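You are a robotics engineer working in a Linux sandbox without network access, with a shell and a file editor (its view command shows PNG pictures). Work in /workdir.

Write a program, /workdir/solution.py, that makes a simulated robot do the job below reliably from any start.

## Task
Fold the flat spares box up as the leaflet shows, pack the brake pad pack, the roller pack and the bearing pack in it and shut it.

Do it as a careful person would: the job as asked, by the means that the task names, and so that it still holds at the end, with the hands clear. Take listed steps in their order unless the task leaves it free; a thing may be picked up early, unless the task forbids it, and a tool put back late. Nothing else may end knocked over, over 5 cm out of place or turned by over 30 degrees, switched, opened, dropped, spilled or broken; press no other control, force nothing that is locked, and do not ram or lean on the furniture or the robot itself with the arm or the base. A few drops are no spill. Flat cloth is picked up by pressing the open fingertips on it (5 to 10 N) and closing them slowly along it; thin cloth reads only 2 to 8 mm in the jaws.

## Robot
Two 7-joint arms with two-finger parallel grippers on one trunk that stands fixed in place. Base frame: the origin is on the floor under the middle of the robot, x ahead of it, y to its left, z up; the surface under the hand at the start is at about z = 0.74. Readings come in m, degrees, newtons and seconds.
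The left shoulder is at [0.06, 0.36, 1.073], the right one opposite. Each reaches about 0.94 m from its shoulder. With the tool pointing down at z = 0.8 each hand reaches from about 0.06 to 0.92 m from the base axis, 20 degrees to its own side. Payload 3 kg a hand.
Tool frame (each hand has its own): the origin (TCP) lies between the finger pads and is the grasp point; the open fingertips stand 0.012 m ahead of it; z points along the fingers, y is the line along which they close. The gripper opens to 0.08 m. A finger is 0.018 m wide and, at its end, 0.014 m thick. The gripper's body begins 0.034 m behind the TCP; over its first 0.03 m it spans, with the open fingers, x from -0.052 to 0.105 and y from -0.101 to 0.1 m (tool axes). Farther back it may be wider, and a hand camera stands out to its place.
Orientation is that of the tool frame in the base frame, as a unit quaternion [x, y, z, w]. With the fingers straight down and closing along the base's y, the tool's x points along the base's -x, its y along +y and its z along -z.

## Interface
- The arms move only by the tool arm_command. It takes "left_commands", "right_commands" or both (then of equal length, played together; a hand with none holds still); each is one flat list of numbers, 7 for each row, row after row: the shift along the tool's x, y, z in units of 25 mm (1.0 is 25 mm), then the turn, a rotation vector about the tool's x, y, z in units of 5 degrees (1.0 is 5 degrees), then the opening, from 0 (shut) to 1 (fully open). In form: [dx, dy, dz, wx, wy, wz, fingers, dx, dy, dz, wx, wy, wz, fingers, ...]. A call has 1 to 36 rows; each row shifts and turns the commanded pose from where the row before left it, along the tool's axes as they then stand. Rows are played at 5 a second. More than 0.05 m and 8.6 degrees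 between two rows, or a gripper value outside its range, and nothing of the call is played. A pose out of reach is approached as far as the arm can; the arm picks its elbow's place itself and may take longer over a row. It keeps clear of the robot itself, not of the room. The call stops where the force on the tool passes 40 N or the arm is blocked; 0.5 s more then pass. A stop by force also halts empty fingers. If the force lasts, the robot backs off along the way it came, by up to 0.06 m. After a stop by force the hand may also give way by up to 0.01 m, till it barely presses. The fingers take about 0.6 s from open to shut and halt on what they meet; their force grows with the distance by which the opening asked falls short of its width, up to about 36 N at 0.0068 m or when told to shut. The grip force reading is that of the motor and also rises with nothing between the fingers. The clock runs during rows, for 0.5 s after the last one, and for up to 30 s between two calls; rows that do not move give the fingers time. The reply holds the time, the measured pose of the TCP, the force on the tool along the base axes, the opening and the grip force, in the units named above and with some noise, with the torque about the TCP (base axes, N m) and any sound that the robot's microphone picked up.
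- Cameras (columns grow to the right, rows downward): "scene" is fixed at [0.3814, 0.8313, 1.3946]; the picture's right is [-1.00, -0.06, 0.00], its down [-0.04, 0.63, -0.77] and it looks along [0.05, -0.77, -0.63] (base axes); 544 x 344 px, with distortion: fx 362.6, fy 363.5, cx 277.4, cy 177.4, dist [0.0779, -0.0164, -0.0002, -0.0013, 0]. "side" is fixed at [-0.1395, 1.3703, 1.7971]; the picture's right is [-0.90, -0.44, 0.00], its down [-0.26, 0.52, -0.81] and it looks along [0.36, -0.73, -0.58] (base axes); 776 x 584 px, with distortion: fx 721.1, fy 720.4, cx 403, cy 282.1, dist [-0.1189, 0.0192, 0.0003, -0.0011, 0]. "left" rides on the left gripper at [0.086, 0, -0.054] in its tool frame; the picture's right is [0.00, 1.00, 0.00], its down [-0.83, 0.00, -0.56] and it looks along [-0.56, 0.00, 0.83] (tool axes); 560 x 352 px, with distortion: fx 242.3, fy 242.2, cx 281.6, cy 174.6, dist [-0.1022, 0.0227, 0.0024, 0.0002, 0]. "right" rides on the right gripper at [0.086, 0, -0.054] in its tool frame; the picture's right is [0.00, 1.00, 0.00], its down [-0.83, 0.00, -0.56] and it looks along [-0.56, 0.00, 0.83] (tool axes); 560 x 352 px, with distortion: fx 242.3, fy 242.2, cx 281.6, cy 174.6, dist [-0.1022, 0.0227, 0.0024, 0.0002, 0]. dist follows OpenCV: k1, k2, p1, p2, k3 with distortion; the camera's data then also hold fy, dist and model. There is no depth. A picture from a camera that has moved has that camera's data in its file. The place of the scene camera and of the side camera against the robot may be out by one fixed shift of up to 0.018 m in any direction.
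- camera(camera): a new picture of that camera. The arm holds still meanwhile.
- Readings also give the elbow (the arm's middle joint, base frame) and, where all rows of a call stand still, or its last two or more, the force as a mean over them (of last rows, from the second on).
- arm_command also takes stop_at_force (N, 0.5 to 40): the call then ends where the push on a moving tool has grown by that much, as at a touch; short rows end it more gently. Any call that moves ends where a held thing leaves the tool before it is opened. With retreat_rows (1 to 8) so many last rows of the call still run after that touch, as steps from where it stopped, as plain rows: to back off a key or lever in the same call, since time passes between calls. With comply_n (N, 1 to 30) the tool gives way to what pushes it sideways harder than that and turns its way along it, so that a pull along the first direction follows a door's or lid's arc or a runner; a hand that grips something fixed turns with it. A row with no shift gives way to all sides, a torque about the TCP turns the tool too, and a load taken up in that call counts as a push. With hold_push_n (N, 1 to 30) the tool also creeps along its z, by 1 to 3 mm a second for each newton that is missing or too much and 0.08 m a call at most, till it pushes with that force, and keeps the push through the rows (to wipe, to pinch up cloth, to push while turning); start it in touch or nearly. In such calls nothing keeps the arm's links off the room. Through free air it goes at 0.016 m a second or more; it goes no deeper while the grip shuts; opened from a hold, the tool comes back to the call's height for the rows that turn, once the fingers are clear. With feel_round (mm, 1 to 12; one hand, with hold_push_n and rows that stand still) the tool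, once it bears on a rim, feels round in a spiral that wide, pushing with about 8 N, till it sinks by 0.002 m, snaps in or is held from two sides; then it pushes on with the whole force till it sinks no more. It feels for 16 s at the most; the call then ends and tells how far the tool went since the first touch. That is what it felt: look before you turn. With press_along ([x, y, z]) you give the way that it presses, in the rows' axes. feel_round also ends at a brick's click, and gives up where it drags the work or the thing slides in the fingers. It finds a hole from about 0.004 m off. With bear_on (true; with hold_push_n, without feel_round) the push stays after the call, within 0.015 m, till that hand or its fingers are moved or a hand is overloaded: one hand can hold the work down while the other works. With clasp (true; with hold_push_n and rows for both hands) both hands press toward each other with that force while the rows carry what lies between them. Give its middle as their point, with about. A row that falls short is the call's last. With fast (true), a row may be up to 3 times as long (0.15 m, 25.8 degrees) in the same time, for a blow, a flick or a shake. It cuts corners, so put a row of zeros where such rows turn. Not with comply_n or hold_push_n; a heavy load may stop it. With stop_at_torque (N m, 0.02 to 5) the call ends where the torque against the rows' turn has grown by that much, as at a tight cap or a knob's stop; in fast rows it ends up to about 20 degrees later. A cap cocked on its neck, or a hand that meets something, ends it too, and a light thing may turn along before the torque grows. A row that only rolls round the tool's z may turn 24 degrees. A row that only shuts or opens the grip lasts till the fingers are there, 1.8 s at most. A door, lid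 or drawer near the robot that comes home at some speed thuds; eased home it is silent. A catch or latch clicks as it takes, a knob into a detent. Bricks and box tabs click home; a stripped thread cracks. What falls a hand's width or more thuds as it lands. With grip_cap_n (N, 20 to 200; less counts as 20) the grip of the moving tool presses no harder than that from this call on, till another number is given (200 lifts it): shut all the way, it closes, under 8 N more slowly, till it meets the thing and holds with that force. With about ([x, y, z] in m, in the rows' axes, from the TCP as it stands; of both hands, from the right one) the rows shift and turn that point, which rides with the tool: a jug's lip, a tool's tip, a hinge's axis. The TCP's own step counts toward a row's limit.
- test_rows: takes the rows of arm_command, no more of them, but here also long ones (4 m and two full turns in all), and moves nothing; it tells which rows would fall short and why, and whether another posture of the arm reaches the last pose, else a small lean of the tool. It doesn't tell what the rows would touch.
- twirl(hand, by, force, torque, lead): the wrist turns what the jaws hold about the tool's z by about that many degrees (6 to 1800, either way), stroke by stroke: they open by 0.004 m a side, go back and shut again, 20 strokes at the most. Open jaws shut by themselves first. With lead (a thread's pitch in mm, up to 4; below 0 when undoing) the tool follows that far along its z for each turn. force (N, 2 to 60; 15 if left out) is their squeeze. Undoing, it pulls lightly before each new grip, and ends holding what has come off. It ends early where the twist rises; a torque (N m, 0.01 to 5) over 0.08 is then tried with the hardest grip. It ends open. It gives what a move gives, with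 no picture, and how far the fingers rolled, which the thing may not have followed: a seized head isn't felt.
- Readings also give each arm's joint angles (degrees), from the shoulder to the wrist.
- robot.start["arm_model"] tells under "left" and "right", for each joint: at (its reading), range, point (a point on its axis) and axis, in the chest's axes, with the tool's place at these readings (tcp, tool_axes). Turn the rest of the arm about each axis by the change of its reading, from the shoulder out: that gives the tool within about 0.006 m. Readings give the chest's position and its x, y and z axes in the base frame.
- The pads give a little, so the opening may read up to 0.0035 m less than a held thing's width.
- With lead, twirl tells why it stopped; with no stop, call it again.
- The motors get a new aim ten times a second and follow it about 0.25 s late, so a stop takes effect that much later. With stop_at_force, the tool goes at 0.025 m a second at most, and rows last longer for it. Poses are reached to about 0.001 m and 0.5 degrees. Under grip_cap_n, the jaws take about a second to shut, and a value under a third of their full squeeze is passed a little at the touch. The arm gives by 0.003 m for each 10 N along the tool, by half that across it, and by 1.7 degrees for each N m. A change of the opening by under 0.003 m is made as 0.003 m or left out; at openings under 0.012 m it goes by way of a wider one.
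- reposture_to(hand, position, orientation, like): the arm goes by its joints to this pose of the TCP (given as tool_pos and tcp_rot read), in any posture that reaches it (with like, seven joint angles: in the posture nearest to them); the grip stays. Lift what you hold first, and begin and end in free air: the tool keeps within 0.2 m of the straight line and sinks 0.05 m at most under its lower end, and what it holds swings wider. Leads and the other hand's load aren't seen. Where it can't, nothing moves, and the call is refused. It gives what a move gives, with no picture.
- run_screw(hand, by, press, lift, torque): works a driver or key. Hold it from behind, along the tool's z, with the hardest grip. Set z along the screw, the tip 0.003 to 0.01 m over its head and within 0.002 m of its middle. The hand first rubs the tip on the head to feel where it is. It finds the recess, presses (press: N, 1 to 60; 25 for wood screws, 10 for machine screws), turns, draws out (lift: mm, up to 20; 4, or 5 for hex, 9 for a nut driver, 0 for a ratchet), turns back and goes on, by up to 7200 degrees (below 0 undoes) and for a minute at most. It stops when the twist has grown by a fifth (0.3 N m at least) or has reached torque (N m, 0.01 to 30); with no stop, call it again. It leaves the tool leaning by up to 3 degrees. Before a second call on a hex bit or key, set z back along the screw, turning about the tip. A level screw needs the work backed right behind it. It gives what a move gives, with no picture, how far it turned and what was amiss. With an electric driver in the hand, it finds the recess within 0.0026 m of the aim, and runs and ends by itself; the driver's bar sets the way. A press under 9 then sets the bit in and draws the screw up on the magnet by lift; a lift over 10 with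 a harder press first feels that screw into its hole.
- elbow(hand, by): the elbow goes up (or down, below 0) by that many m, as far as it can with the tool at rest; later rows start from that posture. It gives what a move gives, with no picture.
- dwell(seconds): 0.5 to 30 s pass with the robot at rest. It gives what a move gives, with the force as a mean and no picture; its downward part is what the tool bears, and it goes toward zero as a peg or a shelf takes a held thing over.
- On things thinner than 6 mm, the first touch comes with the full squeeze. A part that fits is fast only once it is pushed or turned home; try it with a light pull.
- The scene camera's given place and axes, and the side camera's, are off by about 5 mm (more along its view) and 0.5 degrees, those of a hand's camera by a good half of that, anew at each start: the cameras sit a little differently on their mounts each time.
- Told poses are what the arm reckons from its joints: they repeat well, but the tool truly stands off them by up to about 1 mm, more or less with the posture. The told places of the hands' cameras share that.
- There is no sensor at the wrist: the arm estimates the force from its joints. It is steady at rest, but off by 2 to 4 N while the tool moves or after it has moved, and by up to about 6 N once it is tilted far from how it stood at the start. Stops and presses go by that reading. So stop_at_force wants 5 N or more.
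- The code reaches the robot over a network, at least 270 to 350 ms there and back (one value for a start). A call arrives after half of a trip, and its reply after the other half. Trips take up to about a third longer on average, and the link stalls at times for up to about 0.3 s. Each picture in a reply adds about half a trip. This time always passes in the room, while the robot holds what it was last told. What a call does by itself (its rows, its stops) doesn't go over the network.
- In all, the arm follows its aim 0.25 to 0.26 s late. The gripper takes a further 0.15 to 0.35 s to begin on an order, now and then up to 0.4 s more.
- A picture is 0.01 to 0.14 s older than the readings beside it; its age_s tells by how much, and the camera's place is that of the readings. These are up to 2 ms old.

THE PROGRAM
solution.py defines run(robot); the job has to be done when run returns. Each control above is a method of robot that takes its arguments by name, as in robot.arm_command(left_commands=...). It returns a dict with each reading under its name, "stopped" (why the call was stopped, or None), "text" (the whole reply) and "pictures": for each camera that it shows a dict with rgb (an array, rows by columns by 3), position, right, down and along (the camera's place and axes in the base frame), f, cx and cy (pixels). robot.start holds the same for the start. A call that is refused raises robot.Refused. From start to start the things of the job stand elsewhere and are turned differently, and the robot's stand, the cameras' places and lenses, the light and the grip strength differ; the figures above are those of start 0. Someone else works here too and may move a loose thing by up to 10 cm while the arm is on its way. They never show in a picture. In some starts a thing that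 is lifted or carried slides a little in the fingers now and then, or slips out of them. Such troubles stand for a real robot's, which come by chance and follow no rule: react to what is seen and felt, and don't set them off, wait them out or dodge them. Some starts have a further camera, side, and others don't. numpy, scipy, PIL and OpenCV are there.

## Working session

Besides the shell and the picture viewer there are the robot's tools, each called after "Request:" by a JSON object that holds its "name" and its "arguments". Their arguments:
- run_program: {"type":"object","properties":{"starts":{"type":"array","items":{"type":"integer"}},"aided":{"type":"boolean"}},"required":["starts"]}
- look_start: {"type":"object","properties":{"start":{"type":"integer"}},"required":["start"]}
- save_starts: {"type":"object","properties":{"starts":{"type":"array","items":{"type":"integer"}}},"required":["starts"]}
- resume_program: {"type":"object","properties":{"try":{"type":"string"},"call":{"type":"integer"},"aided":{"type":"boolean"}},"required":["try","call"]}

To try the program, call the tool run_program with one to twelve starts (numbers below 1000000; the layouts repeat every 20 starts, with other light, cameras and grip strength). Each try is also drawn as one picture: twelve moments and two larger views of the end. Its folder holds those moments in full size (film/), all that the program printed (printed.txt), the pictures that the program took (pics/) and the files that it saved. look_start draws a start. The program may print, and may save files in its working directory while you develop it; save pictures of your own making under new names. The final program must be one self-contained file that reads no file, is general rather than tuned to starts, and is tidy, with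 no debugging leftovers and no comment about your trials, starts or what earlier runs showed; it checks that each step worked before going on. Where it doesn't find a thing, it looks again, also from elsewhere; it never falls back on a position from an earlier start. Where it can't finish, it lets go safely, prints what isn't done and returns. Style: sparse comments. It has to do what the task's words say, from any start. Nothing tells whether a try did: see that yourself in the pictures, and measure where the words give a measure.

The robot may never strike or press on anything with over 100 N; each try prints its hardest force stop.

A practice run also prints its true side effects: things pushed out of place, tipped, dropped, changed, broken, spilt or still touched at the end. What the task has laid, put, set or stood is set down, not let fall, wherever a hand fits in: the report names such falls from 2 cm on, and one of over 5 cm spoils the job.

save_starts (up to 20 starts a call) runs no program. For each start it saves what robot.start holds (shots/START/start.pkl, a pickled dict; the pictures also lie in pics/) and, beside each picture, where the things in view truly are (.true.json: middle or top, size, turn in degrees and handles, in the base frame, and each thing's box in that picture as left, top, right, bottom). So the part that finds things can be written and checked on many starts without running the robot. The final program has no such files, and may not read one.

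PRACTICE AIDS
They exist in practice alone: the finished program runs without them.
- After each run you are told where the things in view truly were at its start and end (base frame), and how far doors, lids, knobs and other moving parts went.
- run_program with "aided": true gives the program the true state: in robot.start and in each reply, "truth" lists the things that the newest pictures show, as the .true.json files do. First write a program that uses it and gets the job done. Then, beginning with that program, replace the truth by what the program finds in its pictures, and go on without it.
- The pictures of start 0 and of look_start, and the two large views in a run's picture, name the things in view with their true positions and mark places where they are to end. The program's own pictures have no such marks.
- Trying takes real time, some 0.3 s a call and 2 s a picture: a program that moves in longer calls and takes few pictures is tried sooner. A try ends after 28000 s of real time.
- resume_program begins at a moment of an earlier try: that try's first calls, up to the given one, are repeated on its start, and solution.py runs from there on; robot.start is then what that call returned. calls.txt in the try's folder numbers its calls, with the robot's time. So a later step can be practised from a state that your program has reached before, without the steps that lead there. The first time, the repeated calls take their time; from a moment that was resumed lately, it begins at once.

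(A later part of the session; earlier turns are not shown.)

Request:
{"name": "resume_program", "arguments": {"try": "029_start2", "call": 71, "aided": true}}

```text
start 2: the program crashed; ended at 251 s after 11 calls; force stops 1, the hardest at 42 N; side effects: spares box front is still touched; spares box inner is still touched; spares box right back ear is still touched; spares box left back ear is still touched; picture: runs/032_start2/film.png
truly, at the start (base frame, m): flat spares box middle [0.449, 0.109, 0.741], turned -1.0 degrees; brake pad pack middle [0.438, -0.238, 0.75], turned -107.0 degrees; flat spares box inside top [0.449, 0.111, 0.743], turned -1.0 degrees; roller pack middle [0.619, -0.097, 0.75], turned -84.0 degrees; bearing pack middle [0.553, -0.288, 0.749], turned -136.0 degrees; leaflet middle [0.822, 0.07, 0.873], turned -86.0 degrees; flat spares box right side middle [0.568, 0.108, 0.741], turned to 0.0 degrees (shut 90.0, open 0.0); flat spares box right back ear middle [0.569, 0.221, 0.741], turned to 0.0 degrees (shut 90.0, open 0.0); flat spares box right front ear middle [0.566, -0.004, 0.741], turned to -0.0 degrees (shut 90.0, open 0.0); flat spares box right lid wing middle [0.559, 0.333, 0.741], turned to 0.0 degrees (shut 90.0, open 0.0); flat spares box inner wall middle [0.448, -0.063, 0.741], turned to -0.0 degrees (shut 90.0, open 0.0); flat spares box back wall middle [0.451, 0.223, 0.741], turned to -0.0 degrees (shut 90.0, open 0.0); flat spares box wall top middle [0.448, -0.034, 0.741], turned to -0.0 degrees (shut 90.0, open 0.0); flat spares box front wall middle [0.448, -0.004, 0.741], turned to -0.0 degrees (shut 90.0, open 0.0); flat spares box lid middle [0.452, 0.331, 0.741], turned to 0.0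 degrees (shut 90.0, open 0.0); flat spares box left front ear middle [0.33, -0.002, 0.741], turned to -0.0 degrees (shut 90.0, open 0.0)
truly, at the end (base frame, m): flat spares box middle [0.448, 0.112, 0.741], turned 0.0 degrees; brake pad pack middle [0.438, -0.238, 0.75], turned -107.0 degrees; flat spares box inside top [0.448, 0.114, 0.743], turned 0.0 degrees; roller pack middle [0.619, -0.097, 0.75], turned -84.0 degrees; bearing pack middle [0.553, -0.288, 0.749], turned -136.0 degrees; flat spares box wall top middle [0.449, 0.029, 0.797], turned to 37.9 degrees (shut 90.0, open 0.0); flat spares box inner wall middle [0.448, 0.056, 0.793], turned to 65.8 degrees (shut 90.0, open 0.0); flat spares box front wall middle [0.449, 0.026, 0.768], turned to 91.0 degrees (shut 90.0, open 0.0); flat spares box back wall middle [0.448, 0.225, 0.742], turned to 0.1 degrees (shut 90.0, open 0.0); flat spares box right front ear middle [0.515, 0.032, 0.772], turned to 94.8 degrees (shut 90.0, open 0.0); flat spares box left back ear middle [0.383, 0.192, 0.771], turned to 96.5 degrees (shut 90.0, open 0.0); flat spares box left front ear middle [0.384, 0.033, 0.771], turned to 97.7 degrees (shut 90.0, open 0.0); flat spares box right back ear middle [0.514, 0.191, 0.772], turned to 98.4 degrees (shut 90.0, open 0.0); flat spares box right side middle [0.543, 0.113, 0.768], turned to 82.3 degrees (shut 90.0, open 0.0); flat spares box left side middle [0.354, 0.112, 0.768], turned to 84.6 degrees (shut 90.0, open 0.0); flat spares box lid middle [0.447, 0.333, 0.742], turned to -0.1 degrees (shut 90.0, open 0.0)
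truly, parts that move: flat spares box right side turns from 90 (shut) to 0 (open) degrees: 0 at the start, 0 to 82.3 on the way, 82.3 at the end; flat spares box right back ear turns from 90 (shut) to 0 (open) degrees: 0 at the start, 0 to 98.4 on the way, 98.4 at the end; flat spares box right front ear turns from 90 (shut) to 0 (open) degrees: -0 at the start, -0 to 103.1 on the way, 94.8 at the end; flat spares box right lid wing turns from 90 (shut) to 0 (open) degrees: 0 at the start, 0 to 0 on the way, 0 at the end; flat spares box inner wall turns from 90 (shut) to 0 (open) degrees: -0 at the start, -0 to 68.9 on the way, 65.8 at the end; flat spares box back wall turns from 90 (shut) to 0 (open) degrees: -0 at the start, -0 to 0.2 on the way, 0.1 at the end; flat spares box wall top turns from 90 (shut) to 0 (open) degrees: -0 at the start, -0 to 44.4 on the way, 37.9 at the end; flat spares box front wall turns from 90 (shut) to 0 (open) degrees: -0 at the start, -0 to 92.3 on the way, 91 at the end
## start t 226.4 (array([448., 112., 741.]), 0.0, 0) fw=48 iw=1 lbe=94 lfe=96 ls=80 rbe=95 rfe=93 rs=80 wt=7
[-0.3 -0.8  5.4] [-1.  -2.  20.4]
## ears down t 235.6 (array([0., 0., 1.]), 0.0, 0) fw=47 iw=1 lbe=94 lfe=96 ls=84 rbe=95 rfe=93 rs=80 wt=7
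## flat t 246.5 (array([0., 0., 1.]), 0.0, 0) fw=92 iw=40 lbe=94 lfe=116 ls=84 rbe=96 rfe=103 rs=81 wt=44
[ 0.7 -1.6  1.8]
## 112 t 249.1 (array([0., 0., 1.]), 0.0, 0) fw=92 iw=69 lbe=95 lfe=105 ls=84 rbe=96 rfe=100 rs=82 wt=32
   >> stopped in row 6 (right hand): the force on the tool passed its limit at 42 N (the readings are from after the stop); the commanded pose is now the measured one []
Traceback (most recent call last):
  File "solution.py", line 214, in run
    g.cmd['left']=(g.cmd['left'][0]-[0,0,7.8],g.cmd['left'][1]); roll(g)
                                                                 ~~~~^^^
  File "solution.py", line 208, in roll
    g.move(right=[hem(b,0,R) for b in range(117,171,4)]+[(None,)],step=5,quiet=True); g.show('170'); print(err(g,'right'),g.last['right_finger_gap'],g.last['right_grip_force'])
    ~~~~~~^^^^^^^^^^^^^^^^^^^^^^^^^^^^^^^^^^^^^^^^^^^^^^^^^^^^^^^^^^^^^^^^^^^^^^^^^^
  File "solution.py", line 102, in move
    if 'stop_at_force' not in kw: raise RuntimeError('stopped')
                                  ^^^^^^^^^^^^^^^^^^^^^^^^^^^^^
RuntimeError: stopped
```

```bash
cd /workdir; ls; ls dev; cat dev/base1.py; cat dev/log.py; cat dev/fold1.py; cat /tmp/e.py
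```

```text
dev
pics
runs
shots
solution.py
start0
base0.py
base1.py
fold1.py
log.py
model.py
mont.py
plan.py
vis0.py
import numpy as np, json, pickle
from scipy.spatial.transform import Rotation as Rot, Slerp
from PIL import Image
np.set_printoptions(precision=1,suppress=True,linewidth=160)
TIP=12
def unit(v):
    v=np.asarray(v,float); return v/np.linalg.norm(v)
def rot(axis,deg):
    return Rot.from_rotvec(unit(axis)*np.radians(deg)).as_matrix()
X,Y,Z=np.eye(3)
def att(cam,lx=0,ly=0):
    """fingers down, camera toward azimuth cam; wrist leaning lx toward +x and ly toward +y"""
    x=rot(Z,cam)@X; R=np.column_stack([x,np.cross(-Z,x),-Z])
    a=np.hypot(lx,ly)
    return rot([-ly,lx,0],a)@R if a else R
def T_(R=np.eye(3),p=(0,0,0)):
    T=np.eye(4); T[:3,:3]=R; T[:3,3]=p; return T
def dh(a,d,al,th):
    ca,sa,c,s=np.cos(al),np.sin(al),np.cos(th),np.sin(th)
    return np.array([[c,-s,0,a],[s*ca,c*ca,-sa,-d*sa],[s*sa,c*sa,ca,d*ca],[0,0,0,1]])
H=np.pi/2
DH=[(0,0,0),(0,0,-H),(0,316,H),(82.5,0,H),(-82.5,384,-H),(0,0,H),(88,0,H)]
LO=np.array([-164,-99,-164,6,-164,-33,-209.]); HI=np.array([164,99,164,174,164,179,119.])
def panda(q): return np.radians([q[0],q[1],q[2],-q[3],q[4],180-q[5],q[6]+45])
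HAND=T_(rot(Z,135),[0,0,207]); MIR=np.diag([1.,-1,1,1])
SH={'left':np.array([60,360,1073.]),'right':np.array([60,-360,1073.])}
def frames(h,q):
    T=T_(p=SH['right']); F=[]
    for (a,d,al),th in zip(DH,panda(q)): T=T@dh(a,d,al,th); F.append(T)
    F.append(T@HAND)
    return [MIR@f@MIR for f in F] if h=='left' else F
def swivel(h,F):
    """0: elbow up, positive: outward"""
    w=unit(F[4][:3,3]-SH[h]); e=F[3][:3,3]-SH[h]; u=unit(Z-w*w[2]); o=np.cross(u,w)*(1 if h=='left' else -1)
    return np.degrees(np.arctan2(e@o,e@u))
def ik(h,p,R,q0,sw=None,it=60):
    q=np.array(q0,float); s=-1 if h=='left' else 1; sg=s*np.array([1,1,1,-1,1,-1,1])
    for k in range(it):
        F=frames(h,q); T=F[-1]
        e=np.r_[(p-T[:3,3])/300,Rot.from_matrix(R@T[:3,:3].T).as_rotvec()]
        J=np.array([np.r_[np.cross(f[:3,2],T[:3,3]-f[:3,3])/300,f[:3,2]]*g for f,g in zip(F[:7],sg)]).T
        if sw is not None:
            s0=swivel(h,F); js=[(swivel(h,frames(h,q+0.01*np.eye(7)[i]))-s0)/0.01 if i<4 else 0 for i in range(7)]
            J=np.vstack([J,np.array(js)*0.3]); e=np.r_[e,0.3*np.radians((sw-s0+180)%360-180)]
        if np.abs(e).max()<2e-4: break
        dq=np.degrees(J.T@np.linalg.solve(J@J.T+1e-4*np.eye(len(e)),e)); dq*=min(1,15/np.abs(dq).max())
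        q=np.clip(q+dq,LO,HI)
    return q,np.abs(e).max()<2e-3
class Rig:
    # mm, box frame
    def __init__(s,robot):
        s.r=robot; s.T={}; s.last=robot.start; s.cmd={}; s.g={}; s.O=np.zeros(3); s.B=np.eye(3)
        for h in('left','right'):
            s.cmd[h]=s.measw(h); s.g[h]=min(1,robot.start[h+'_finger_gap']/0.08)
    def measw(s,h):
        return np.array(s.last[h+'_tool_pos'],float)*1000,Rot.from_quat(s.last[h+'_tcp_rot']).as_matrix()
    def tobox(s,pose):
        p,R=pose; return s.B.T@(p+R[:,2]*TIP-s.O),s.B.T@R
    def meas(s,h): return s.tobox(s.measw(h))
    def at(s,h): return s.tobox(s.cmd[h])
    def force(s,h): return s.B.T@np.array(s.last.get(h+'_mean force',s.last[h+'_contact_force']))
    def truth(s,cams=()):
        for c in cams: s.last={**s.last,**s.r.camera(camera=c)}; s.truth()
        s.T.update({t['name'].replace('flat spares box ',''):t for t in s.last.get('truth',[])}); return s.T
    def setbox(s):
        b=s.truth()['flat spares box']; s.O=np.array(b['centre'])*1000; s.O[2]=740; s.B=rot(Z,b['yaw'])
    def show(s,tag,cams=()):
        T=s.truth(cams); b=T.get('flat spares box')
        ab=lambda n:''.join(w[0] for w in n.split()) if n!='lid' else n
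        print('##',tag,'t',s.last['t'],(s.B.T@(np.array(b['centre'])*1000-s.O),b['yaw'],b['tilt']) if b else None,' '.join(f"{ab(n)}={t['now']:.0f}" for n,t in sorted(T.items()) if 'now' in t and abs(t['now'])>0.5))
    def rows(s,h,wps,step,ang):
        p0,R0=s.at(h); out=[]; g=s.g[h]
        for w in wps:
            p=np.asarray(w[0],float) if w[0] is not None else p0; R=w[1] if len(w)>1 and w[1] is not None else R0
            if len(w)>2 and w[2] is not None: g=w[2]
            rv=Rot.from_matrix(R0.T@R).as_rotvec()
            n=int(max(1,np.ceil(np.linalg.norm(p-p0)/step-1e-6),np.ceil(np.degrees(np.linalg.norm(rv))/ang-1e-6)))
            for k in range(1,n+1): out.append((p0+(p-p0)*k/n,R0@Rot.from_rotvec(rv*k/n).as_matrix(),g))
            p0,R0=p,R
        return out
    def move(s,left=None,right=None,step=35,ang=8,quiet=False,**kw):
        P={h:s.rows(h,w,step,ang) for h,w in(('left',left),('right',right)) if w}
        n=max(len(v) for v in P.values())
        for h in P: P[h]+=[P[h][-1]]*(n-len(P[h]))
        for k in range(0,n,36):
            a={}
            for h in P:
                rows=[]; p0,R0=s.cmd[h]
                for p,R,g in P[h][k:k+36]:
                    R=s.B@R; p=s.O+s.B@p-R[:,2]*TIP
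                    rows+=list(R0.T@(p-p0)/25)+list(np.degrees(Rot.from_matrix(R0.T@R).as_rotvec())/5)+[g]; p0,R0=p,R
                s.cmd[h]=(p0,R0); s.g[h]=g; a[h+'_commands']=[float(x) for x in rows]
            s.last=s.r.arm_command(**a,**kw)
            s.truth(); extra=[l for l in s.last['text'].split('\n') if l.split(':')[0] not in s.last and 'joints allow' not in l]
            for h in P:
                m=s.meas(h); c=s.at(h)
                if not quiet: print(h[0],'t',s.last['t'],'at',m[0],'err',m[0]-c[0],np.degrees(Rot.from_matrix(m[1]@c[1].T).as_rotvec()),'F',s.force(h),'gap %.1f'%(s.last[h+'_finger_gap']*1000),'sw %.0f'%swivel(h,frames(h,s.last[h+'_joint angles'])))
                if s.last['stopped'] or 'hold_push_n' in kw or 'comply_n' in kw or 'out of reach' in s.last['text']: s.cmd[h]=s.measw(h)
            if extra or (s.last['stopped'] and 'as was asked' not in s.last['stopped']): print('   >>',s.last['stopped'],extra)
            if s.last['stopped']:
                for h in s.cmd: s.cmd[h]=s.measw(h)
                if 'stop_at_force' not in kw: raise RuntimeError('stopped')
                break
        return s.last
    def by(s,h,d,**kw):
        return s.move(**{h:[(s.at(h)[0]+np.array(d,float),)]},**kw)
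    def posture(s,h,tip,R,sw):
        Rw=s.B@R; p=s.O+s.B@np.array(tip,float)-TIP*Rw[:,2]; best=None
        for q7 in(-45,-140,50):
            q,ok=ik(h,p,Rw,[0,50,50,125,-60,45,q7],sw); m=min((q-LO).min(),(HI-q).min())
            if ok and(best is None or m>best[1]+1): best=(q,m)
        s.last=s.r.reposture_to(hand=h,position=list(p/1000),orientation=list(Rot.from_matrix(Rw).as_quat()),like=list(best[0]))
        s.cmd[h]=s.measw(h); print('posture',h,'t',s.last['t'],np.round(best[0]),np.round(s.last[h+'_joint angles']),s.last['stopped'])
class Logged:
    def __init__(s,robot):
        s._r=robot; s.start=robot.start; s.Refused=robot.Refused; s._f=open('log.pkl','wb'); s._put('start',{},robot.start)
    def _put(s,n,kw,out):
        pickle.dump((n,kw,out),s._f); s._f.flush()
    def __getattr__(s,n):
        def call(**kw):
            out=getattr(s._r,n)(**kw); s._put(n,kw,out); return out
        return call
def pol(az): return rot(Z,az)@X
def toe(P,az,lean,gap=0):
    """shut fingers, camera toward az, wrist leaning the other way; P: their leading lower edge"""
    R=att(az,*(-pol(az)[:2]*lean)); return np.array(P,float)+9*R[:,0],R,gap/80
def err(g,h): return g.meas(h)[0]-g.at(h)[0]
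def press(g,h,xy,R,gap=60,depth=10,top=90):
    z=2.8+9*abs(R[2,0])+(gap/2+13)*abs(R[2,1])
    g.move(**{h:[([*xy,top],R,gap/80),([*xy,z+12],)]},quiet=True)
    g.move(**{h:[([*xy,z+k],) for k in(7,3,1.5,0,-1.5,-4,-7,-depth,-depth)]},step=6,quiet=True); print('press',h,err(g,h),g.force(h))
def lift_edge(g,h,c,az,L,top=45,D=5,D1=11.5,lean=8):
    o=pol(az); c=np.array([*c,0.])
    at=lambda r,z:toe(c+o*r+Z*z,az,lean)
    g.move(**{h:[at(L+8,90),at(L+8,15),at(L+8,8),at(L+8,4)]},quiet=True)
    g.move(**{h:[at(L+8,-2),(None,)]},step=1.2,quiet=True); lev=err(g,h)[2]-2
    g.move(**{h:[at(L+8,lev-0.5),at(L,lev-0.5),at(L-D,lev-1.2),(None,)]},step=2,quiet=True); e0=err(g,h); F0=g.force(h)
    arc=lambda th,r:at(r*np.cos(np.radians(th)),lev+r*np.sin(np.radians(th)))
    g.move(**{h:[arc(t,L-np.interp(t,[0,10,25,45],[D,D1,D1,D1])) for t in np.arange(3,top+1,3)]},quiet=True); e1=err(g,h)
    print('lift',h,'lev %.1f'%lev,e0@o,e0[2],F0,'end %.1f'%(e1@unit(o*np.cos(np.radians(top))+Z*np.sin(np.radians(top))))); g.show('top')
    g.move(**{h:[arc(top,L+6)]+[arc(t,L+7) for t in np.linspace(top,4,5)[1:]]},step=12,quiet=True); g.show('set')
    return lev
def fold(g,h,c,az,L,th0,top,lev,hold=8,yaw=0):
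    o=pol(az); c=np.array([*c,0.])
    def at(th,back=0):
        lean=np.interp(th,[30,100],[8,-6]); s,k=np.sin(np.radians(th)),np.cos(np.radians(th))
        u=o*k+Z*s; n=o*s-Z*k; K=c+Z*(1.4+lev)+u*L+n*1.4
        a=np.radians(min(th,90+lean+2.5)); P=K-11*(o*k+Z*s if th>90+lean+2.5 else o*np.cos(np.radians(90+lean+2.5))+Z*np.sin(np.radians(90+lean+2.5)))
        P=P-o*np.interp(th,[th0,th0+10,50,70],[0,3,2,0])-n*np.interp(th,[50,70],[0,1.6])+n*back
        P[2]=max(P[2],lev+2)
        return toe(P,az+yaw*np.clip((th-20)/40,0,1),lean)
    g.move(**{h:[at(t) for t in np.linspace(th0,top,int((top-th0)/5)+1)]},step=8,quiet=True); g.show('top'); print(err(g,h),g.force(h))
    g.last=g.r.dwell(seconds=hold)
    g.move(**{h:[at(t,4) for t in np.linspace(top,70,6)]+[(at(70,8)[0]+Z*60,)]},step=20,quiet=True); g.show('set')
def sides(g):
    g.posture('left',[150,40,200],att(0,0,0),55); g.move(right=[([-60,-150,200],att(-90),0.75)],quiet=True); g.posture('right',[-60,-60,200],att(-165,-10,0),40)
    press(g,'right',[-45,-35],att(-165,-15,0)); g.setbox()
    lev=lift_edge(g,'left',[91.5,25],0,53.5); g.setbox(); fold(g,'left',[91.5,25],0,53.5,g.truth()['right side']['now']-4,141,lev)
    g.move(right=[([-45,-35,15],),([-150,-25,90],att(180),0)],quiet=True); g.setbox()
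    press(g,'left',[45,35],att(0,14,0)); g.setbox()
    lev=lift_edge(g,'right',[-91.5,-25],180,53.5); g.setbox(); fold(g,'right',[-91.5,-25],180,53.5,g.truth()['left side']['now']-4,141,lev,yaw=15)
    g.move(left=[([45,35,15],),([60,35,130],)],quiet=True); g.setbox()

def ear(g,h,sx,sy,ths,top=157,hold=6):
    z=38; R=att(90*sy); hx=91.5+(48-1.4)/np.tan(np.radians(ths))
    def at(al,gap=48,back=0):
        a=np.radians(al); r=42 if al<90 else np.interp(al,[90,120],[25,45])
        u,v=r*np.array([np.sin(a),np.cos(a)])+(1.4+back)*np.array([-np.cos(a),np.sin(a)])
        if al<90: u-=17
        return np.array([sx*(hx-u+gap/2),sy*(83.5+v+9.3),z]),R,gap/80
    p=at(0,back=9)
    g.move(**{h:[(p[0]+Z*60,R,0.6),p]},quiet=True)
    a=np.radians(top); gap=1.4+45*np.sin(a)-1.4*np.cos(a); e=at(top,gap)
    g.move(**{h:[at(t) for t in range(0,121,10)]+[([sx*(hx-17),e[0][1],z],R,0.6)]},step=8,quiet=True); g.show('swung')
    g.move(**{h:[((g.at(h)[0]+e[0])/2,R,(48+gap)/160),(None,),(None,),e,(None,),(None,)]},quiet=True); g.last=g.r.dwell(seconds=hold); g.show('pinched %.1f'%(g.last[h+'_finger_gap']*1000-gap))
    g.move(**{h:[([sx*(hx-17),e[0][1],z],R,0.6),(None,),(None,),at(120),at(100,back=3),at(85,back=4),(at(85,back=4)[0]+Z*60,)]},step=12,quiet=True); g.show('ear')
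def ears(g):
    g.move(left=[([60,150,130],att(90),0.6)],right=[([0,-175,130],att(-90))],quiet=True); g.show('look',['left','right'])
    press(g,'right',[0,-178],att(-90,0,-10),76,8); g.setbox(); T=g.truth()
    ear(g,'left',1,1,T['right side']['now']); g.setbox(); ear(g,'left',-1,1,T['left side']['now']); g.setbox()
    g.move(right=[([0,-178,15],),([0,-160,110],att(-90),0.6)],quiet=True)
    press(g,'left',[0,165],att(90,0,10),76,8); g.setbox()
    ear(g,'right',1,-1,T['right side']['now']); g.setbox(); ear(g,'right',-1,-1,T['left side']['now']); g.setbox()
    g.move(left=[([0,165,15],),([0,150,130],att(90))],right=[([0,-150,130],)],quiet=True); g.setbox()
def front(g):
    press(g,'left',[0,35],att(0,0,6),0,9.5,top=110); g.setbox()
    lev=lift_edge(g,'right',[0,-86.5],-90,112,D=4.5,D1=6.5); g.setbox()
    fold(g,'right',[0,-86.5],-90,112,g.truth()['front wall']['now']-3,94,lev,hold=4); g.setbox()
def roll(g):
    R=att(-180); x=0
    g.move(left=[(g.meas('left')[0]+[0,0,10],),([0,60,110],),([0,100,110],att(90,0,10),1)],quiet=True); g.setbox()
    g.move(left=[([0,82,80],att(90,0,15),1),([0,82,66],)],quiet=True); g.move(left=[([0,82,48],),(None,)],step=2.5,quiet=True); print(err(g,'left'),g.force('left')); g.show('ears down',['right']); g.setbox()
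    def at(y,z,gap,R=R): return np.array([x,y-gap/2,z]),R,gap/80
    def chain(th,back=0):
        s,k=np.sin(np.radians(th)),np.cos(np.radians(th))
        return at(-86.5-112*k-1.4*s-17.2-back,1.4+112*s-1.4*k-10,60)
    def hem(b,gap=60,R=R):
        d=lambda a:np.array([np.sin(np.radians(a)),np.cos(np.radians(a))])
        r=43 if b<90 else np.interp(b,[90,150,180],[31,38,41])
        y,z=np.array([-86.5,54.7])+6.7*d(b/2)+r*d(b)+1.4*d(b-90)
        y-=13.5 if b<90 else 0
        return at(y,z,gap or y+88.5,R)
    th=g.truth()['front wall']['now']+2
    p=chain(th,10); g.move(right=[(p[0]+Z*40,R,0.75),p],quiet=True)
    g.move(right=[chain(t) for t in np.linspace(th,88,8)]+[hem(b) for b in(22,35,50,65,80,90)],step=8,quiet=True); g.show('flat'); print(err(g,'right'))
    R=att(-180)
    g.move(right=[hem(100,60,R),hem(112,60,R),hem(112,0,R),(None,),(None,)],step=5,quiet=True); g.show('112')
    g.move(right=[hem(b,0,R) for b in range(117,171,4)]+[(None,)],step=5,quiet=True); g.show('170'); print(err(g,'right'),g.last['right_finger_gap'],g.last['right_grip_force'])
    g.move(right=[([x,-83.2,13.5],R,0.1),(None,),(None,None,0),(None,),(None,),(None,)],quiet=True); g.show('shut'); print(err(g,'right'),g.last['right_finger_gap'],g.last['right_grip_force'])
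    g.move(right=[(None,None,0.3),(None,),(None,),(None,)],quiet=True); g.show('open')
    g.move(right=[([x,-83.2,70],),([-30,-150,130],att(-90))],quiet=True); g.show('up',['left','right'])
def run(robot):
    g=Rig(Logged(robot)); g.show('start',['left','right','side']); g.setbox()
    g.cmd['left']=(g.cmd['left'][0]-[0,0,7.8],g.cmd['left'][1]); roll(g)
```

```bash
cd /workdir; cat dev/model.py; cat dev/plan.py; cat dev/vis0.py; cat dev/mont.py; ls runs
```

```text
"""Offline kinematic + collision model (mm). Only for planning; built from my own measurements."""
import numpy as np, pickle, cv2, mujoco
from scipy.spatial.transform import Rotation as Rot
from scipy.spatial import ConvexHull
X,Y,Z=np.eye(3)
def unit(v):
    v=np.asarray(v,float); return v/np.linalg.norm(v)
def rot(axis,deg): return Rot.from_rotvec(unit(axis)*np.radians(deg)).as_matrix()
def T_(R=np.eye(3),p=(0,0,0)):
    T=np.eye(4); T[:3,:3]=R; T[:3,3]=p; return T
def dh(a,d,al,th):
    ca,sa,c,s=np.cos(al),np.sin(al),np.cos(th),np.sin(th)
    return np.array([[c,-s,0,a],[s*ca,c*ca,-sa,-d*sa],[s*sa,c*sa,ca,d*ca],[0,0,0,1]])
H=np.pi/2
DH=[(0,0,0),(0,0,-H),(0,316,H),(82.5,0,H),(-82.5,384,-H),(0,0,H),(88,0,H)]
LO=np.array([-164,-99,-164,6,-164,-33,-209.]); HI=np.array([164,99,164,174,164,179,119.])
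def panda(q): return np.radians([q[0],q[1],q[2],-q[3],q[4],180-q[5],q[6]+45])
HAND=T_(rot(Z,135),[0,0,207]); MIR=np.diag([1.,-1,1,1])
SH={'left':np.array([60,360,1073.]),'right':np.array([60,-360,1073.])}
def frames(h,q):
    T=T_(p=SH['right']); F=[]
    for (a,d,al),th in zip(DH,panda(q)): T=T@dh(a,d,al,th); F.append(T)
    F.append(T@HAND)
    return [MIR@f@MIR for f in F] if h=='left' else F
def swivel(h,F):
    """0: elbow up, positive: outward"""
    w=unit(F[4][:3,3]-SH[h]); e=F[3][:3,3]-SH[h]; u=unit(Z-w*w[2]); o=np.cross(u,w)*(1 if h=='left' else -1)
    return np.degrees(np.arctan2(e@o,e@u))
def ik(h,p,R,q0,sw=None,it=60):
    q=np.array(q0,float); s=-1 if h=='left' else 1; sg=s*np.array([1,1,1,-1,1,-1,1])
    for k in range(it):
        F=frames(h,q); T=F[-1]
        e=np.r_[(p-T[:3,3])/300,Rot.from_matrix(R@T[:3,:3].T).as_rotvec()]
        J=np.array([np.r_[np.cross(f[:3,2],T[:3,3]-f[:3,3])/300,f[:3,2]]*g for f,g in zip(F[:7],sg)]).T
        if sw is not None:
            s0=swivel(h,F); js=[(swivel(h,frames(h,q+0.01*np.eye(7)[i]))-s0)/0.01 if i<4 else 0 for i in range(7)]
            J=np.vstack([J,np.array(js)*0.3]); e=np.r_[e,0.3*np.radians((sw-s0+180)%360-180)]
        if np.abs(e).max()<2e-4: break
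        dq=np.degrees(J.T@np.linalg.solve(J@J.T+1e-4*np.eye(len(e)),e)); dq*=min(1,15/np.abs(dq).max())
        q=np.clip(q+dq,LO,HI)
    return q,np.abs(e).max()<2e-3
def cyl(a,b,r,n=12):
    a,b=np.array(a,float),np.array(b,float); d=unit(b-a); u=unit(np.cross(d,[0.3,0.5,0.8])); v=np.cross(d,u)
    t=np.arange(n)*2*np.pi/n; c=(np.cos(t)[:,None]*u+np.sin(t)[:,None]*v)*r
    return np.vstack([a+c,b+c])
def boxp(x,y,z): return np.array([[a,b,c] for a in x for b in y for c in z],float)
def cat(*a): return np.vstack(a)
# (name, frame index, points)
def arm_shapes(h):
    S=[('sh',1,cyl([0,0,-100],[0,0,100],62)),('upper',2,cyl([0,0,-280],[0,0,-40],60)),
       ('elb',3,cyl([0,0,-100],[0,0,100],58)),('elb2',2,cat(cyl([0,0,-110],[0,0,-60],58),cyl([82,0,0],[82,100,0],55))),
       ('fore0',3,cat(cyl([0,0,0],[0,0,100],55),cyl([-82,80,0],[-82,125,0],57))),('fore',4,cat(cyl([0,0,-265],[0,0,-200],57),cyl([0,25,-150],[0,25,-140],45))),
       ('plate',4,cat(cyl([0,30,-170],[0,30,-160],42),cyl([0,60,0],[0,112,0],46))),('w5',4,cyl([0,25,0],[0,125,0],52)),
       ('w6',5,cat(cyl([0,0,-35],[0,0,50],48),cyl([88,-30,0],[88,40,0],44))),('w6b',5,cyl([88,-52,0],[88,80,0],45)),
       ('l7',6,cyl([0,0,52],[0,0,92],44)),('l7b',6,cyl([0,0,90],[0,0,107],32)),
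       ('grip',6,boxp([30,92],[-22,22],[62,92])@rot(Z,45).T),
       ('body',7,cat(boxp([-20,20],[-97,97],[-35]),boxp([-27,27],[-102,102],[-47]),boxp([-31,31],[-60,60],[-95]),boxp([-20,20],[-97,97],[-112]))),
       ('cable',7,boxp([-6,6],[-95,95],[-128,-110])),
       ('block',7,boxp([-52,-30],[-18,18],[-45,-90])),
       ('cam',7,boxp([-14,14],[-20,20],[-28,0])@np.array([[.827,0,.562],[0,1,0],[-.562,0,.827]])+[86,0,-54]),
       ('stalk',7,cyl([30,0,-97],[90,0,-72],6,6))]
    F=cat(boxp([-9,9],[0,13.5],[12]),boxp([-10.5,10.5],[0,26],[-22,-40]))
    if h=='left': S=[(n,i,P*[1,-1,1]) for n,i,P in S]
    return S+[('f1',8,F),('f2',9,F*[1,-1,1])]
# box: name, parent, hinge point, axis, outline (flat frame)
def mir(P): return [(-x,y) for x,y in P]
def sym(P): return P+mir(P)[::-1]
EAR=[(94.5,83.5),(143.3,83.5),(143.3,122),(132.5,142.5),(94.5,142.5)]
WING=[(87.5,146),(96,147.5),(106,153),(115,163),(133,196),(133,279),(87.5,296.5)]
PAN=[('base',None,None,None,sym([(91.5,-86.5),(91.5,86.5)])),
 ('rs','base',(91.5,0),-Y,[(91.5,-83.5),(145,-83.5),(145,83.5),(91.5,83.5)]),
 ('ls','base',(-91.5,0),Y,mir([(91.5,-83.5),(145,-83.5),(145,83.5),(91.5,83.5)])),
 ('rbe','rs',(0,83.5),X,EAR),('lbe','ls',(0,83.5),X,mir(EAR)),
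 ('rfe','rs',(0,-83.5),-X,[(x,-y) for x,y in EAR]),('lfe','ls',(0,-83.5),-X,[(-x,-y) for x,y in EAR]),
 ('fw','base',(0,-86.5),-X,sym([(92.5,-86.5),(92.5,-139.8)])),
 ('wt','fw',(0,-139.8),-X,sym([(88,-139.8),(88,-146.5)])),
 ('iw','wt',(0,-146.5),-X,sym([(88,-146.5),(86,-198.5)])),
 ('bw','base',(0,86.5),X,sym([(92.5,86.5),(92.5,139.5)])),
 ('lid','bw',(0,139.5),X,sym([(88,139.5),(88,303.5)])),
 ('rlw','lid',(87.5,0),-Y,WING),('llw','lid',(-87.5,0),Y,mir(WING)),
 ('lf','lid',(0,303.5),X,sym([(82.5,303.5),(71,348.5)]))]
TH=2.8
def panel_T(ang,TB=np.eye(4)):
    T={}
    for n,par,hp,ax,_ in PAN:
        if par is None: T[n]=TB; continue
        R=rot(ax,ang.get(n,0)); c=np.array([*hp,TH/2]); T[n]=T[par]@T_(R,c-R@c)
    return T
def panel_pts(o): return np.array([[x,y,z] for x,y in o for z in(0,TH)],float)
def leaflet_pts():
    return cat(boxp([-210,210],[-96],[0]),boxp([-210,210],[38,44],[265]),boxp([-100,100],[96],[0]))
from scipy.optimize import nnls
def cdist(A,B):
    c=A.mean(0); A=A-c; B=B-c; w=1e5
    M=np.zeros((5,len(A)+len(B))); M[:3,:len(A)]=A.T; M[:3,len(A):]=-B.T; M[3,:len(A)]=w; M[4,len(A):]=w
    x,_=nnls(M,[0,0,0,w,w],maxiter=500); return float(np.linalg.norm(M[:3]@x))
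class World:
    def __init__(s):
        s.shapes=[(h[0]+'.'+n,h,i,P) for h in('left','right') for n,i,P in arm_shapes(h)]
        s.shapes+=[('B.'+p[0],'box',p[0],panel_pts(p[4])) for p in PAN]
        s.shapes+=[('E.leaflet','leaf',0,leaflet_pts()),('E.table','table',0,boxp([260,1100],[-450,900],[700,740]))]
        s.hull=[ConvexHull(x[3]) for x in s.shapes]
        xml='<mujoco><asset>'+''.join(f'<mesh name="m{i}" vertex="{" ".join("%.5f"%v for v in (x[3]/1000).ravel())}"/>' for i,x in enumerate(s.shapes))+'</asset><worldbody>'
        xml+=''.join(f'<body mocap="true"><geom type="mesh" mesh="m{i}"/></body>' for i in range(len(s.shapes)))+'</worldbody></mujoco>'
        s.m=mujoco.MjModel.from_xml_string(xml); s.d=mujoco.MjData(s.m); s.names=[x[0] for x in s.shapes]
    def set(s,q,gap,ang,TB,TL):
        F={}
        for h in q:
            f=frames(h,q[h]); F[h]=f+[f[7]@T_(p=[0,gap[h]/2,0]),f[7]@T_(p=[0,-gap[h]/2,0])]
        F['box']=panel_T(ang,TB); F['leaf']=[TL]; F['table']=[np.eye(4)]
        s.T=[F[x[1]][x[2]] for x in s.shapes]
        s.d.mocap_pos[:]=[T[:3,3]/1000 for T in s.T]; s.d.mocap_quat[:]=np.roll(Rot.from_matrix([T[:3,:3] for T in s.T]).as_quat(),1,axis=1)
        mujoco.mj_kinematics(s.m,s.d)
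    def dists(s,A,B,lim=60):
        out=[]; gp=s.d.geom_xpos; rb=s.m.geom_rbound
        for i,a in enumerate(s.names):
            if a[0] not in A: continue
            for j,b in enumerate(s.names):
                if b[0] not in B or np.linalg.norm(gp[i]-gp[j])-rb[i]-rb[j]>lim/1000: continue
                d=cdist(s.world(i),s.world(j))
                if d<lim-1e-3: out.append((round(d,1),a,b))
        return sorted(out)
    def world(s,i): return s.shapes[i][3]@s.T[i][:3,:3].T+s.T[i][:3,3]
    def render(s,eye,at,f=900,size=(640,480),skip=()):
        W,Hh=size; al=unit(np.array(at,float)-eye); r=unit(np.cross(al,Z if abs(al[2])<0.99 else X)); dn=np.cross(al,r)
        img=np.full((Hh,W,3),225,np.uint8); zb=np.zeros((Hh,W)); U,V=np.meshgrid((np.arange(W)-W/2)/f,(np.arange(Hh)-Hh/2)/f); C=np.array([r,dn,al]); idb=np.full((Hh,W),-1)
        for i,n in enumerate(s.names):
            if n in skip or n[2:] in skip: continue
            P=(s.world(i)-eye)@C.T
            if P[:,2].min()<20: continue
            uv=P[:,:2]/P[:,2:]*f+[W/2,Hh/2]; col=np.array({'l':(150,200,255),'r':(255,170,170),'B':(215,165,100),'E':(170,190,170)}[n[0]])
            for t,eq in zip(s.hull[i].simplices,s.hull[i].equations):
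                nn=C@s.T[i][:3,:3]@eq[:3]; dd=nn@P[t[0]]
                if dd>=0: continue
                x0,y0=np.maximum(np.floor(uv[t].min(0)).astype(int),0); x1,y1=np.minimum(np.ceil(uv[t].max(0)).astype(int)+1,[W,Hh])
                if x1<=x0 or y1<=y0: continue
                m=np.zeros((y1-y0,x1-x0),np.uint8); cv2.fillConvexPoly(m,np.round((uv[t]-[x0,y0])*16).astype(np.int32),1,8,4)
                iz=np.minimum((nn[0]*U[y0:y1,x0:x1]+nn[1]*V[y0:y1,x0:x1]+nn[2])/dd,1/P[t,2].min()); k=(m>0)&(iz>zb[y0:y1,x0:x1])
                zb[y0:y1,x0:x1][k]=iz[k]; img[y0:y1,x0:x1][k]=col*(0.62+0.38*nn@unit([-0.4,-0.7,-0.6])); idb[y0:y1,x0:x1][k]=i
        e=(idb!=np.roll(idb,1,0))|(idb!=np.roll(idb,1,1)); img[e]=40
        return img
import sys; sys.path.insert(0,'/workdir/dev')
from model import *
from PIL import Image
W=World()
def att(cam,lx=0,ly=0):
    x=rot(Z,cam)@X; R=np.column_stack([x,np.cross(-Z,x),-Z]); a=np.hypot(lx,ly)
    return rot([-ly,lx,0],a)@R if a else R
def solve(h,TB,tip,R,sw):
    Rw=TB[:3,:3]@R; p=TB[:3,:3]@np.array(tip,float)+TB[:3,3]-12*Rw[:,2]; best=None
    for q7 in(-45,-140,50):
        q,ok=ik(h,p,Rw,[60,40,-30,120,40,55,q7],sw)
        m=min((q-LO).min(),(HI-q).min())
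        if ok and(best is None or m>best[1]+1): best=(q,m)
        if best and best[1]>15: break
    return best
def check(TB,L,R,ang={},TL=T_(rot(Z,-90),[715,250,740]),show=None,tag='',nb=3):
    """L,R: (tip,att,gap,swivel)"""
    q={}; gap={}
    for h,a in(('left',L),('right',R)):
        b=solve(h,TB,a[0],a[1],a[3])
        if b is None: print(tag,h,'no IK'); return
        q[h]=b[0]; gap[h]=a[2]
    W.set(q,gap,ang,TB,TL)
    print(tag,'qL',np.round(q['left']).astype(int),'qR',np.round(q['right']).astype(int)); print('    arms',W.dists('l','r',80)[:2],'env',[d for d in W.dists('lr','E',40) if '.f' not in d[1] or 'leaf' in d[2]][:2],'box',[d for d in W.dists('lr','B',15) if d[1][2:] not in('f1','f2')][:nb])
    if show is not None: show.append(views(TB))
def views(TB):
    c=TB[:3,3]+[0,0,80]
    return np.hstack([W.render(c+e,c,f=900,size=(520,440),skip=('sh','upper','E.table','E.leaflet')) for e in([1000,0,350],[100,1000,350],[-10,0,1200])])
def save(show): Image.fromarray(np.vstack(show)).save('/tmp/a.png')
import numpy as np, json, cv2
from PIL import Image
def load(path):
    c=json.load(open(path.replace('.png','.json'))); c={k:(np.array(v) if isinstance(v,list) else v) for k,v in c.items()}
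    c['rgb']=np.array(Image.open(path).convert('RGB')); return c
def project(c,P):
    d=np.asarray(P)-c['position']; z=d@c['along']; x=d@c['right']/z; y=d@c['down']/z
    k1,k2,p1,p2,k3=c.get('dist',np.zeros(5)); r2=x*x+y*y; s=1+k1*r2+k2*r2**2+k3*r2**3
    return np.stack([c['f']*(x*s+2*p1*x*y+p2*(r2+2*x*x))+c['cx'],c.get('fy',c['f'])*(y*s+p1*(r2+2*y*y)+2*p2*x*y)+c['cy']],-1)
import sys,glob,numpy as np
from PIL import Image
fs=sys.argv[2:]; n=int(sys.argv[1]); ims=[Image.open(f).convert('RGB').resize((560,352)) for f in fs]
while len(ims)%n: ims.append(Image.new('RGB',(560,352)))
Image.fromarray(np.vstack([np.hstack([np.array(i) for i in ims[k:k+n]]) for k in range(0,len(ims),n)])).save('/tmp/a.png')
002_start2
003_start2
004_start2
005_start2
006_start2
007_start2
008_start2
009_start2
010_start2
011_start2
012_start2
013_start2
014_start2
015_start2
016_start2
017_start2
018_start2
019_start2
020_start2
021_start2
022_start2
023_start2
024_start2
025_start2
026_start2
027_start2
028_start2
029_start2
030_start2
031_start2
032_start2
```

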